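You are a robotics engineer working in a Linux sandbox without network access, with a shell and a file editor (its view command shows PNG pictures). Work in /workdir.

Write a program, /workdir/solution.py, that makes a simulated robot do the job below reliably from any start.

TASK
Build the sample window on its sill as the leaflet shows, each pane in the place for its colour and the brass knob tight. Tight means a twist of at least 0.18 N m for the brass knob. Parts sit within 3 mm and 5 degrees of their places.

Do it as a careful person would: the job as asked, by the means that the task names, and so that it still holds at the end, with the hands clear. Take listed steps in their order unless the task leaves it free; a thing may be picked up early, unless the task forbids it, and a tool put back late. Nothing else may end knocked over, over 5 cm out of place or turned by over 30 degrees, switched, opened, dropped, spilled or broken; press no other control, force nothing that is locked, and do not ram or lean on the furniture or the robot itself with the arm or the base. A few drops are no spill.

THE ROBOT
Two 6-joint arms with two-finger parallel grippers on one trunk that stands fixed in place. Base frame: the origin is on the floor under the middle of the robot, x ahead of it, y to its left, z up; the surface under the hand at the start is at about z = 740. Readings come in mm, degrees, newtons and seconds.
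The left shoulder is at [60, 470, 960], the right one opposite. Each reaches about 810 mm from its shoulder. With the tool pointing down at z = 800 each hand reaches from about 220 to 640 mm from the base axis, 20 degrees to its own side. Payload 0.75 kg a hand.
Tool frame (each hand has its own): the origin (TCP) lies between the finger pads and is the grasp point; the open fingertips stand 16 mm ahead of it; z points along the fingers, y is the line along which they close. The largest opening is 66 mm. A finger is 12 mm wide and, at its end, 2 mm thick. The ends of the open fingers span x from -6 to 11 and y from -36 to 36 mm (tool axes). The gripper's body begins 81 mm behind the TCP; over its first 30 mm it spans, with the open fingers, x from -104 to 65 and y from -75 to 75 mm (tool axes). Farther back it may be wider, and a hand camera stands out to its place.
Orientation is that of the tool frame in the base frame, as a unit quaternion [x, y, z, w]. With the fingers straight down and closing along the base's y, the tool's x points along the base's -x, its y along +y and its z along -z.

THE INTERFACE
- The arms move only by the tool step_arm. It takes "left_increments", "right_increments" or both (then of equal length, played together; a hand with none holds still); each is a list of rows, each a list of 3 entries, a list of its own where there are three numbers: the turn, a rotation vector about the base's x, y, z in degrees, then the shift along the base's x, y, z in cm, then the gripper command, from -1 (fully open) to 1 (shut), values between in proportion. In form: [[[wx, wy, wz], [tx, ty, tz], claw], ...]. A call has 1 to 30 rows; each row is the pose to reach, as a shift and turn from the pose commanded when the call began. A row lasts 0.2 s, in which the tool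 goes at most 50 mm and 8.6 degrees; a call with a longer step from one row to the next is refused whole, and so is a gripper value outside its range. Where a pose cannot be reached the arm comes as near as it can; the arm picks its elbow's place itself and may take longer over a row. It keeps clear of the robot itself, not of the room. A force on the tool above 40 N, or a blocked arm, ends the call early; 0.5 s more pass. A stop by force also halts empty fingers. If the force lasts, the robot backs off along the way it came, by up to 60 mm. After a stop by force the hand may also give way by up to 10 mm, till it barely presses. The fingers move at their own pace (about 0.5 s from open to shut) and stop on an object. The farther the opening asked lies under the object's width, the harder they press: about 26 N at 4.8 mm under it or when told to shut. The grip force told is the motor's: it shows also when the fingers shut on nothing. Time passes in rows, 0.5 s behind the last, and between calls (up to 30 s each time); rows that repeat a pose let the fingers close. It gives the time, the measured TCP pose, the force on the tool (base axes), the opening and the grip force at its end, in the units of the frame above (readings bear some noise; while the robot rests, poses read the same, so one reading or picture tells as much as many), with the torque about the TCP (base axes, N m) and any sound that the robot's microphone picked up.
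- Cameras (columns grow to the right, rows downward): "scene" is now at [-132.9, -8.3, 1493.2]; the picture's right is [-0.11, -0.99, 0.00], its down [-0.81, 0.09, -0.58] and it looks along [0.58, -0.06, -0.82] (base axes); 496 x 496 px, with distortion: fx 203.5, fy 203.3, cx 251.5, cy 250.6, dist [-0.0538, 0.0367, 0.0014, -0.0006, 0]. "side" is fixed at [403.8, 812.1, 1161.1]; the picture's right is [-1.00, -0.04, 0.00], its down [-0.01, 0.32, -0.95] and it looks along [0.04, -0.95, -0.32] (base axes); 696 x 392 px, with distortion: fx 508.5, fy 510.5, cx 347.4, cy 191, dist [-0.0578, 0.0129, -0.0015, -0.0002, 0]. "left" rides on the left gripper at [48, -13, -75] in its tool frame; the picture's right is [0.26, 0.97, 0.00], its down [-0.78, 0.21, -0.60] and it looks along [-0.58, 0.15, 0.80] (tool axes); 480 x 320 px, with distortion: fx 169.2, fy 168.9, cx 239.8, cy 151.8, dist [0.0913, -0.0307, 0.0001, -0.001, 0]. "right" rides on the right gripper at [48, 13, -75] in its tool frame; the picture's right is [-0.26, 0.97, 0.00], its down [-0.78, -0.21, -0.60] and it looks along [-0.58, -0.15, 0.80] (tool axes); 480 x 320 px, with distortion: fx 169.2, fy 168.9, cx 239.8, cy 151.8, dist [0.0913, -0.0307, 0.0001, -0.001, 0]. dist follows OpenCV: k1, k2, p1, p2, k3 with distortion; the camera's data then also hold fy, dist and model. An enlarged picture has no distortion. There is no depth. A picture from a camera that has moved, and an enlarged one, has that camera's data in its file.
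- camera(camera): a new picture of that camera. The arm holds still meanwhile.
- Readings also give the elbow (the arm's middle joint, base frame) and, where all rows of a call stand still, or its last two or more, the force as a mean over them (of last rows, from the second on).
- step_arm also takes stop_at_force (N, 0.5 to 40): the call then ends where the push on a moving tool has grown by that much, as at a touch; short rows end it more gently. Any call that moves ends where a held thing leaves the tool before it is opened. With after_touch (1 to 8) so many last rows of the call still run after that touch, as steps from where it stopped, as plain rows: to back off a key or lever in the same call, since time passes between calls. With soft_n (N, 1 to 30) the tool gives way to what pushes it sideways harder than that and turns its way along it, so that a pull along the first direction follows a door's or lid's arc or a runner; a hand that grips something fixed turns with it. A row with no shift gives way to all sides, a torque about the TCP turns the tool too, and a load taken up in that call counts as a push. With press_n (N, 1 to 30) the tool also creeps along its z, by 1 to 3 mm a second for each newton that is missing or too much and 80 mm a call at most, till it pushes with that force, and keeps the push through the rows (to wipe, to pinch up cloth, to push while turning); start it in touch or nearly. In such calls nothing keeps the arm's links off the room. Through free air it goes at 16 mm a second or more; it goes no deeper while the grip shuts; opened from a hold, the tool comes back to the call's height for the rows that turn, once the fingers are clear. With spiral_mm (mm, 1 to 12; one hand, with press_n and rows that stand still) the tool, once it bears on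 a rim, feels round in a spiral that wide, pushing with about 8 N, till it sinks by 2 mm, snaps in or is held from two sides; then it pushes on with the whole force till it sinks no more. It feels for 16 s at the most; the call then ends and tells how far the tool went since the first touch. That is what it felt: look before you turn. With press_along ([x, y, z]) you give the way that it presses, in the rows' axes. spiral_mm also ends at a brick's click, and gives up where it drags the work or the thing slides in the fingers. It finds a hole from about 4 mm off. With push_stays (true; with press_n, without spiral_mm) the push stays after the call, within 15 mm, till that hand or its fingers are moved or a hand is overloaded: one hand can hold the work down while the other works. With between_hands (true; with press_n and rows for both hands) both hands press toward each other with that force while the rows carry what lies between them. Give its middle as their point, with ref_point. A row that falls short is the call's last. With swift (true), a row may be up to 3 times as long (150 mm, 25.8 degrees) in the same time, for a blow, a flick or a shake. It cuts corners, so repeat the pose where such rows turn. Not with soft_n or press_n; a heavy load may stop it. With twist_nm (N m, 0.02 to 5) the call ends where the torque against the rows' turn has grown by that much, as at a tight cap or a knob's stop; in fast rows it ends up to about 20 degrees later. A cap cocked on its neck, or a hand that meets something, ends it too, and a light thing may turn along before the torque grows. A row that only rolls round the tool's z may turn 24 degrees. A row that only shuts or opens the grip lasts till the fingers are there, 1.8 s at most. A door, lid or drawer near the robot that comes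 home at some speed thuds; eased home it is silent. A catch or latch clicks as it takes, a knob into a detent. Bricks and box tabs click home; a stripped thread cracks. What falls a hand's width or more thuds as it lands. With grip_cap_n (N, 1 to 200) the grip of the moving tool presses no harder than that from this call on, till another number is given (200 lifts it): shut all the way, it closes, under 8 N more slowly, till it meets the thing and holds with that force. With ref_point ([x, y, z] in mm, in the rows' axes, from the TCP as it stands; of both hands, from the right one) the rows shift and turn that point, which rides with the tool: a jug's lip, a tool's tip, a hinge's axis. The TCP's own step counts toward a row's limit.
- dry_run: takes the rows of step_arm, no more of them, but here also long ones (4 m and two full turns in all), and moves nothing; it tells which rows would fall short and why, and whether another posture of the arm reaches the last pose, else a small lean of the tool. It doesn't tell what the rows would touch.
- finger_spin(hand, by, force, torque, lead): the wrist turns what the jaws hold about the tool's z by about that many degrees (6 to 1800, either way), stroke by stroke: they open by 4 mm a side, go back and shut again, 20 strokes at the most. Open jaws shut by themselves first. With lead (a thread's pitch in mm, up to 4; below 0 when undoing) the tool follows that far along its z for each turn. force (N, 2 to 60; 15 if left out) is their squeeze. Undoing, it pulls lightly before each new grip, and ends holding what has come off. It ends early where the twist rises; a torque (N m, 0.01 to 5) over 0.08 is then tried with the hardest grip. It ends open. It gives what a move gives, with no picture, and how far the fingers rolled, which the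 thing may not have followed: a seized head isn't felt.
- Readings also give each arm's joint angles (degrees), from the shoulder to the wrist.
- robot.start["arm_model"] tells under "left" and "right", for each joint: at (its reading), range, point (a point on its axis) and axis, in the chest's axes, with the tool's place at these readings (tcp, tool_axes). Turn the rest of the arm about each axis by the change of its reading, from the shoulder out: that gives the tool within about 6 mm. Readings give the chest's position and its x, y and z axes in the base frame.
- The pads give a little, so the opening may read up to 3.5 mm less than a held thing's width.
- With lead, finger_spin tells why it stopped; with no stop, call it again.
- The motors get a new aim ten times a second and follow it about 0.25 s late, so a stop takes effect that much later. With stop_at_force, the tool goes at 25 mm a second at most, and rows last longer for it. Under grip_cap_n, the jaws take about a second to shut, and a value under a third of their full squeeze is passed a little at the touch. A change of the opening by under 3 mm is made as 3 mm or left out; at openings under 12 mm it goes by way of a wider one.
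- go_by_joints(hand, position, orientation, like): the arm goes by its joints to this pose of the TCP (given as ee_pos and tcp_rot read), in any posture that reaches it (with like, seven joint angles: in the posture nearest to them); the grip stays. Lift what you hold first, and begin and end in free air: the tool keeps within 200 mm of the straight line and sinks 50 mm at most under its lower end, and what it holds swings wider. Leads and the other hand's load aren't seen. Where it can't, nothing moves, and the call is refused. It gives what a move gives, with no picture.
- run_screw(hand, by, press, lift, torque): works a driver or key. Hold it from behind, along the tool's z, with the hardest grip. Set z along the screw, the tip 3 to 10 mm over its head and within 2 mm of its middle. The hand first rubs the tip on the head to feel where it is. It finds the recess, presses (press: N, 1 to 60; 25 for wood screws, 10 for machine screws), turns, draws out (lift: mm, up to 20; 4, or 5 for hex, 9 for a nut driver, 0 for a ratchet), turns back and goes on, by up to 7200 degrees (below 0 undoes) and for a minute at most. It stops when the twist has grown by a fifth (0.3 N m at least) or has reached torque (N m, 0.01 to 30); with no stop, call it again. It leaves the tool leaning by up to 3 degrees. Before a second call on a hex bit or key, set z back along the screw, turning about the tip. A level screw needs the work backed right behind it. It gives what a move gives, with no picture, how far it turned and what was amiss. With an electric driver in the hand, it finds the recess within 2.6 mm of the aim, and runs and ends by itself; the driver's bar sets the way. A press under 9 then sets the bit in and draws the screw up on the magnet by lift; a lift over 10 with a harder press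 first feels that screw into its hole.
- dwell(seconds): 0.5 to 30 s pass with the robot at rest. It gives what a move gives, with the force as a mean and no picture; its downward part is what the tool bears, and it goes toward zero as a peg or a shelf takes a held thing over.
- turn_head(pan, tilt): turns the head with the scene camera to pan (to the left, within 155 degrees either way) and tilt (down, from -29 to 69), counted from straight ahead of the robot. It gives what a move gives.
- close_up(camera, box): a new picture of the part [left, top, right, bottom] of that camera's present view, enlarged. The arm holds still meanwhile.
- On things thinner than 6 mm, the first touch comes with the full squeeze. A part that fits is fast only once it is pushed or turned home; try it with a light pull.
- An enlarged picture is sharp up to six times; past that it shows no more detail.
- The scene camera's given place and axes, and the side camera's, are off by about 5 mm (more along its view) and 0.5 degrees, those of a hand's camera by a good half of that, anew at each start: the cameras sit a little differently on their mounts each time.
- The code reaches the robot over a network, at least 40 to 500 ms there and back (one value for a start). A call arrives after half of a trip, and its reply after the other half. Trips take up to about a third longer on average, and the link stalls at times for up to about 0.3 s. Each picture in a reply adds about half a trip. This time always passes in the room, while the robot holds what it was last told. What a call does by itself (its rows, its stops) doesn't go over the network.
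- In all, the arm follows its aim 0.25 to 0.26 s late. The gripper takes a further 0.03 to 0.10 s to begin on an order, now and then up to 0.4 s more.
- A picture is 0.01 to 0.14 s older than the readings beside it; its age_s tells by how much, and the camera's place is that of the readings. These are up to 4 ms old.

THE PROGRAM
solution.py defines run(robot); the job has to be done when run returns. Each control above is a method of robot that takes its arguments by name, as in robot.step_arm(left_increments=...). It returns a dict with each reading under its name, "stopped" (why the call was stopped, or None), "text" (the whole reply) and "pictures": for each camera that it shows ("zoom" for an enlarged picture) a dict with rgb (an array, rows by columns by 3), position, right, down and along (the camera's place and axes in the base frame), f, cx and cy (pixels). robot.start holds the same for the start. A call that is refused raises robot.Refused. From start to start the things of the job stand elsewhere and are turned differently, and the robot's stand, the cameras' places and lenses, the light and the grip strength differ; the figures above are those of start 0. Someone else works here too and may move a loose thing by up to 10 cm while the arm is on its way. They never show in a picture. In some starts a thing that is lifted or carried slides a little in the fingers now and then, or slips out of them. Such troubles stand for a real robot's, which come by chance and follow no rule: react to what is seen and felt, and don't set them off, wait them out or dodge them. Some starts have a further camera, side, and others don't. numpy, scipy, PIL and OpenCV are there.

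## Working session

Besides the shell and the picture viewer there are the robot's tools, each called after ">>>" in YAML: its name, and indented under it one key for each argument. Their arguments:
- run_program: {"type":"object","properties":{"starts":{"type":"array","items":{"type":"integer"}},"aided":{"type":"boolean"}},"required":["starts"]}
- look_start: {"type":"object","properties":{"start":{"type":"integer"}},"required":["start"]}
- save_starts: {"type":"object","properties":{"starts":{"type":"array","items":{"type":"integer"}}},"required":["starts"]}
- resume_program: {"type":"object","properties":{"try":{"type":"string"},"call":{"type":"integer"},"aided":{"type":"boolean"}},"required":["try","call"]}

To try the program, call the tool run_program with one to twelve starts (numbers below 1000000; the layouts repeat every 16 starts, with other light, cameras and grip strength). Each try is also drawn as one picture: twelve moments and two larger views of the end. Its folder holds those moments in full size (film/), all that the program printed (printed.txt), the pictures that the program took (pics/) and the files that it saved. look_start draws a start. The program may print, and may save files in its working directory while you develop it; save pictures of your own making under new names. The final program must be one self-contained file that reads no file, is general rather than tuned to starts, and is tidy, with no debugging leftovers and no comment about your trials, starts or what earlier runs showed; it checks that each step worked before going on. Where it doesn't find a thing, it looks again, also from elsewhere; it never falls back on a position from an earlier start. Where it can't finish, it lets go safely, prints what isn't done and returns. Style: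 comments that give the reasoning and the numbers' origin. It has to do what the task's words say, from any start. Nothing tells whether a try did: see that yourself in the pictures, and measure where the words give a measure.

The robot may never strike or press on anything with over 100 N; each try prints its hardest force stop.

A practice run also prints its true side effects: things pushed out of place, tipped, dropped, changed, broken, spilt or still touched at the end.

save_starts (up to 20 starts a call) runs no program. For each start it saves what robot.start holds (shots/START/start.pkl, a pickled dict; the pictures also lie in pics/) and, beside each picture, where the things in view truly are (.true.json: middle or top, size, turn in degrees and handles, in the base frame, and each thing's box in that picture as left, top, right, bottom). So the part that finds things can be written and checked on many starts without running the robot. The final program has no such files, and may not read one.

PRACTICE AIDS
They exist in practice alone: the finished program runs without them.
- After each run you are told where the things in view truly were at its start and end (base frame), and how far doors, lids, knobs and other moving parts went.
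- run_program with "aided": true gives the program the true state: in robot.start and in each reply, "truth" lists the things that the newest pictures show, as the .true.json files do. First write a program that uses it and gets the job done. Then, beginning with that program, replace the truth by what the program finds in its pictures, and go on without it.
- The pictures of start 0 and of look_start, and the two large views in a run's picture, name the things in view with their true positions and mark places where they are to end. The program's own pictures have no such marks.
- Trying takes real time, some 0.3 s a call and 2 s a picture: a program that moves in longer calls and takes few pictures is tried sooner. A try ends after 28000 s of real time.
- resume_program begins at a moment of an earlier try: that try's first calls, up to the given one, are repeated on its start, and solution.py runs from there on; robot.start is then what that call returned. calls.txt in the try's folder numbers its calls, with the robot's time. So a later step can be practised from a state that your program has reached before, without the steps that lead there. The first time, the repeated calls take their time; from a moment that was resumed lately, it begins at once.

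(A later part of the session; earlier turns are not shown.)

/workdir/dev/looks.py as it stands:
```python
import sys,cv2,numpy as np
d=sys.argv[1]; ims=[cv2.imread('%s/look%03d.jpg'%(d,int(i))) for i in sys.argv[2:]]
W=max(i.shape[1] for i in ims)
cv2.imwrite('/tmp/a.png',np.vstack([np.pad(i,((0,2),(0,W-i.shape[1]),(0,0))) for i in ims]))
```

View /tmp/a.png

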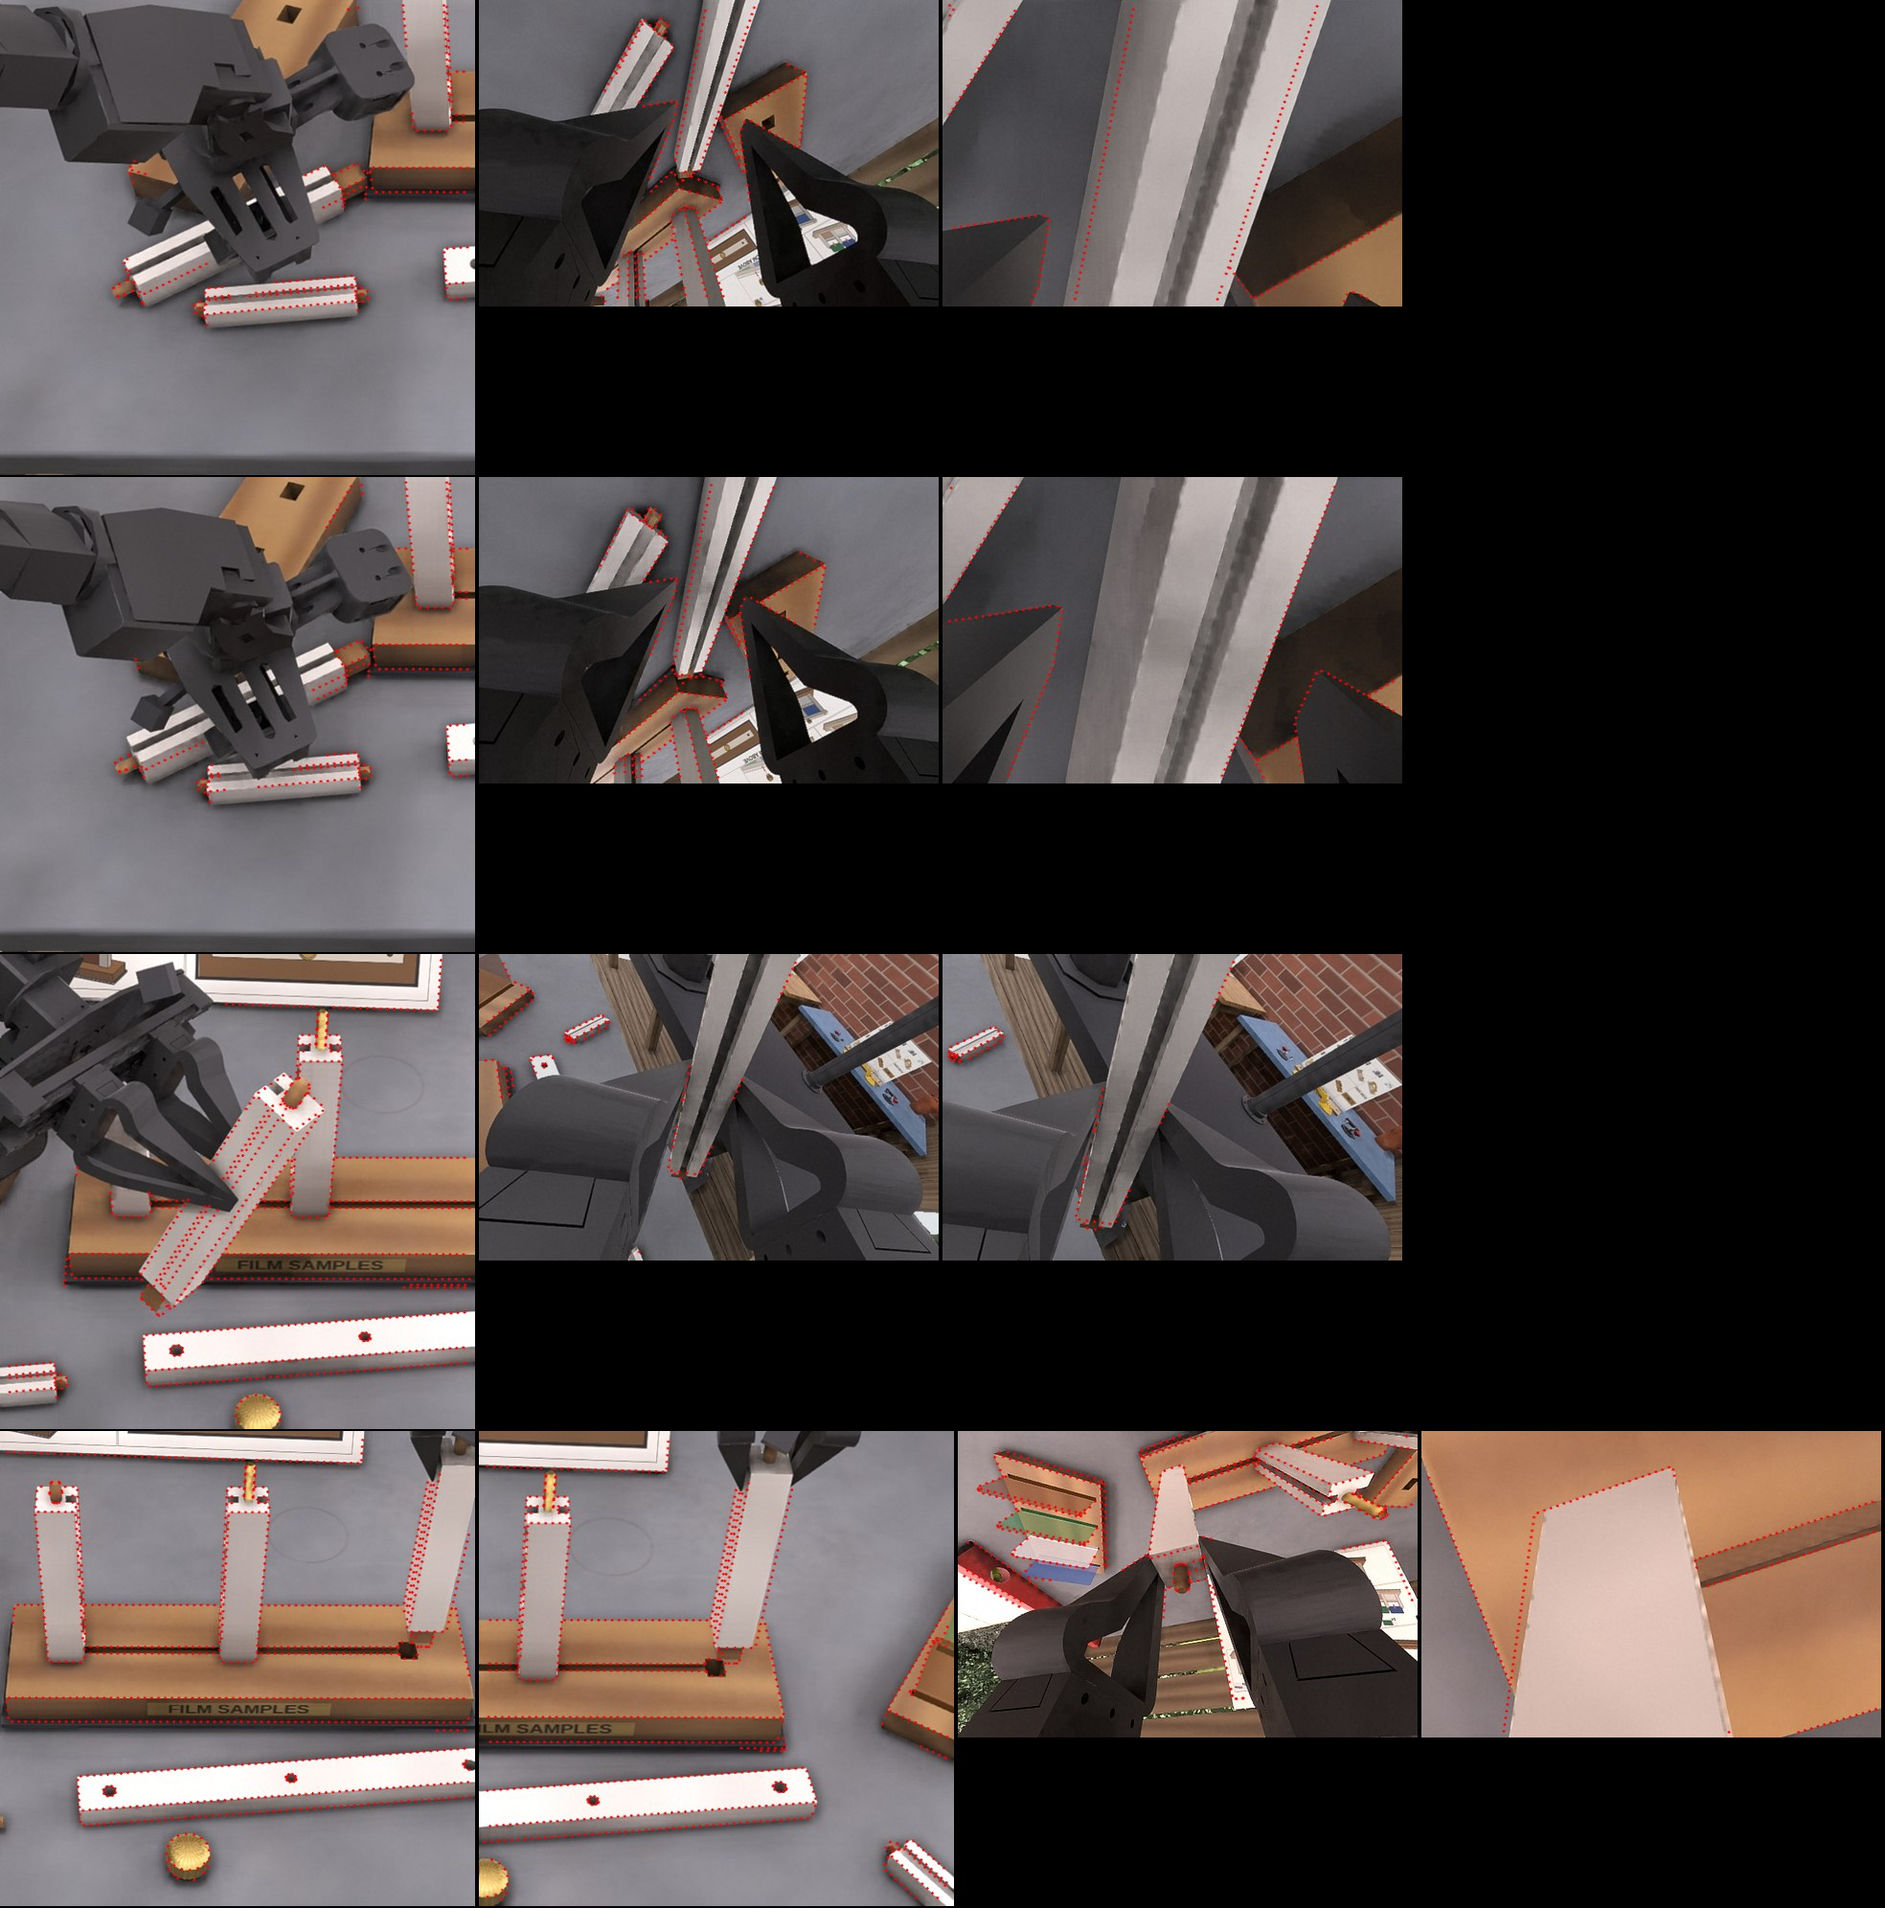

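```bash
cd /workdir; cp -r src dev/src_034; cat runs/029*/printed.txt runs/03[01]*/printed.txt | awk '/^   width/{print $2, $3}' | python3 -c "
import sys,numpy as np
a=np.loadtxt(sys.stdin)
for lo,hi in ((0,8),(8,17.5),(17.5,21.5),(21.5,24),(24,25.8),(25.8,40)):
    b=a[(a[:,0]>=lo)&(a[:,0]<hi),0]
    if len(b): print(lo,hi,len(b),np.percentile(b,[0,5,50,95,100]))
"; python3 dev/looks.py runs/034_start68 46; grep -n 'reconsider knob' runs/034_start68/printed.txt | cut -c1-500; awk '/^== 17/{f=1} f{print}' runs/034_start68/printed.txt | grep -v '^$' | grep -v search | sed -E 's/(far stile|near stile|first bar|second bar|mullion|pane block|post block|rail|sill|blue|bronze|green|frosted) [0-9]+ [0-9.]+,? ?//g' | grep -v 's s s knob' | cut -c1-160 | head -30
```

```text
0 8 103 [3.8 3.8 4.  4.3 4.3]
17.5 21.5 48 [18.9 18.9 19.1 19.2 19.3]
21.5 24 34 [22.9  22.9  23.05 23.2  23.3 ]
24 25.8 41 [25.  25.1 25.3 25.4 25.7]
25.8 40 37 [26.8  26.9  27.3  27.44 29.1 ]
69:   reconsider knob 0.9(58 0.49) 0.6(63 0.43) 0.7(59 0.46) -0.5(50 0.26) -0.4(48 0.28)
92:   reconsider knob 
132:   reconsider knob 0.5(35 0.43) 0.2(53 0.38) 1.0(52 0.49) 1.2(39 0.54) 0.8(38 0.48) 0.9(45 0.49) 1.2(49 0.53) 1.1(40 0.52) 1.3(40 0.56) 0.6(55 0.43) 0.7(36 0.46) 0.8(55 0.46) 1.0(38 0.52)
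307:   reconsider knob 
360:   reconsider knob 0.3(25 0.42) 0.9(26 0.53) 1.2(30 0.56) 1.0(30 0.54) 0.5(25 0.45) 0.3(26 0.41) 0.2(27 0.39) 1.1(28 0.56) 0.8(30 0.49) 1.2(29 0.57) 0.9(29 0.51) 0.7(27 0.48) 0.9(30 0.52) 0.6(31 0.46) 0.3(31 0.40) 1.0(31 0.54) 0.5(23 0.46) 0.4(26 0.42) 0.5(23 0.46) 0.7(24 0.49) 0.6(26 0.48) 0.5(24 0.45) 0.1(24 0.36)
742:   reconsider knob 
802:   reconsider knob 0.7(34 0.47) 0.5(36 0.43) 0.8(32 0.50) 0.9(27 0.53) 0.5(29 0.45) 1.3(32 0.57) 0.7(28 0.48) 1.1(26 0.56) 0.8(30 0.50) 0.9(30 0.51) 0.5(29 0.44) 0.7(29 0.48) 0.7(27 0.48) 0.5(29 0.45) 0.3(30 0.40) 0.3(32 0.40) 0.8(24 0.51) 0.8(34 0.49) 0.4(31 0.42) 0.5(33 0.43) 0.2(32 0.39) 0.5(28 0.44) 0.4(30 0.42) 0.7(29 0.49) 0.5(28 0.44)
937:   reconsider knob -2.0(190 0.18) -1.5(184 0.22) -0.2(94 0.28) -1.5(172 0.22) -0.2(113 0.32) -1.6(174 0.23) -0.1(101 0.31) -1.3(132 0.24) -1.3(186 0.23) -0.1(105 0.31) -1.4(176 0.24) -0.5(110 0.29) -1.4(183 0.23) -0.7(130 0.26) -1.3(139 0.25) -1.4(177 0.20) -1.8(164 0.19) -1.5(170 0.19) -0.8(150 0.28) -1.0(138 0.23) -1.7(174 0.20)
950:   reconsider knob 
998:   reconsider knob -0.5(38 0.26) -0.5(45 0.27) -0.4(40 0.28) -0.0(26 0.34) -0.5(47 0.27) -0.6(52 0.27) 0.2(29 0.39) 0.2(30 0.39) -0.1(32 0.33) 0.1(25 0.37) -0.1(33 0.32) -0.2(55 0.32) 0.3(44 0.39) -0.0(37 0.35) 0.0(33 0.35) 0.1(33 0.37) -0.4(45 0.29) 0.4(29 0.42) 0.2(34 0.38) -0.7(50 0.25) -0.2(29 0.30)
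1070:   reconsider knob 0.5(101 0.39) -0.4(161 0.33) -0.5(149 0.33) -0.8(162 0.28) -0.2(151 0.36) 0.5(100 0.40) 0.1(158 0.36) 0.5(112 0.42) -0.1(98 0.32) 0.4(109 0.41) 0.5(123 0.38) 0.9(133 0.42) 0.8(120 0.44) 0.0(176 0.34) 0.7(131 0.41) 0.1(157 0.35) 0.0(146 0.32) -0.4(139 0.27) -0.5(161 0.30)
1083:   reconsider knob 
1127:   reconsider knob 0.8(34 0.49) -0.0(32 0.35) 0.3(36 0.41) 1.1(24 0.57) 0.2(33 0.38) 0.7(24 0.50) 0.6(25 0.47) 1.2(26 0.59) 1.5(28 0.62) -0.1(51 0.34) 0.5(38 0.43) 1.1(31 0.55) 1.1(33 0.55) 0.5(32 0.44) 0.6(51 0.44) 0.7(41 0.46) 1.0(32 0.52)
1176:   reconsider knob -1.4(82 0.15) -1.8(169 0.18) -1.6(158 0.20) -1.5(167 0.20) -1.7(153 0.18) -0.5(105 0.28) -1.5(147 0.20) -0.9(111 0.27) -0.8(108 0.22) -0.8(94 0.26) -1.1(101 0.20) -1.7(150 0.18) -0.6(109 0.25) -1.6(170 0.20) -1.7(141 0.18) -1.1(128 0.22) -1.5(162 0.20) -1.0(136 0.23) -1.2(182 0.23) -0.8(128 0.23)
== 17 (call 852, 1696 s)
SETBACK the knob is out of reach
  look 472 (#859) 0.1s s s s 
  look 473 (#859) 0.3s s s s 
  look 474 (#859) 0.1s s s s 
  look 475 (#859) 0.2s s s s 
  look 476 (#859) 0.1s s s s 
  look 477 (#859) 0.1s s s s 
  look 478 (#859) 0.1s s s s 
SETBACK the knob is out of reach
  look 479 (#864) 0.1s s s s 
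  look 480 (#864) 0.2s s s s 
  look 481 (#864) 0.1s s s s 
  look 482 (#864) 0.2s s s s 
  look 483 (#864) 0.1s s s s 
  look 484 (#864) 0.2s s s s 
  look 485 (#864) 0.1s s s s 
SETBACK the knob is out of reach
  look 486 (#869) 0.1s s s s 
  look 487 (#869) 0.2s s s s 
  look 488 (#869) 0.1s s s s 
  look 489 (#869) 0.2s s s s 
  look 490 (#869) 0.1s s s s 
  look 491 (#869) 0.2s s s s 
  look 492 (#869) 0.1s s s s 
knob R w27 at(0,20) tilt 45 az 59 camdn seat cost 7.6
  look 493 (#874) 0.3s s r r knob 190 0.18, right 88 0.47, 
  look 494 (#874) 0.4s s r r knob 184 0.22, right 86 0.48, 
  look 495 (#874) 0.3s s r r knob 94 0.28, right 86 0.48, 
  look 496 (#874) 0.5s s r r knob 172 0.22, right 86 0.48, 
```

```bash
cd /workdir; grep -E '^  look.* s (r r|l l) ' runs/034_start68/printed.txt | tail -75 | awk '{print $2,$3}' | awk '!s[$2]++'; python3 dev/looks.py runs/034_start68 46 493 560
```

```text
460 (#812)
465 (#819)
466 (#825)
467 (#832)
468 (#837)
469 (#842)
470 (#847)
471 (#852)
493 (#874)
557 (#896)
601 (#908)
```

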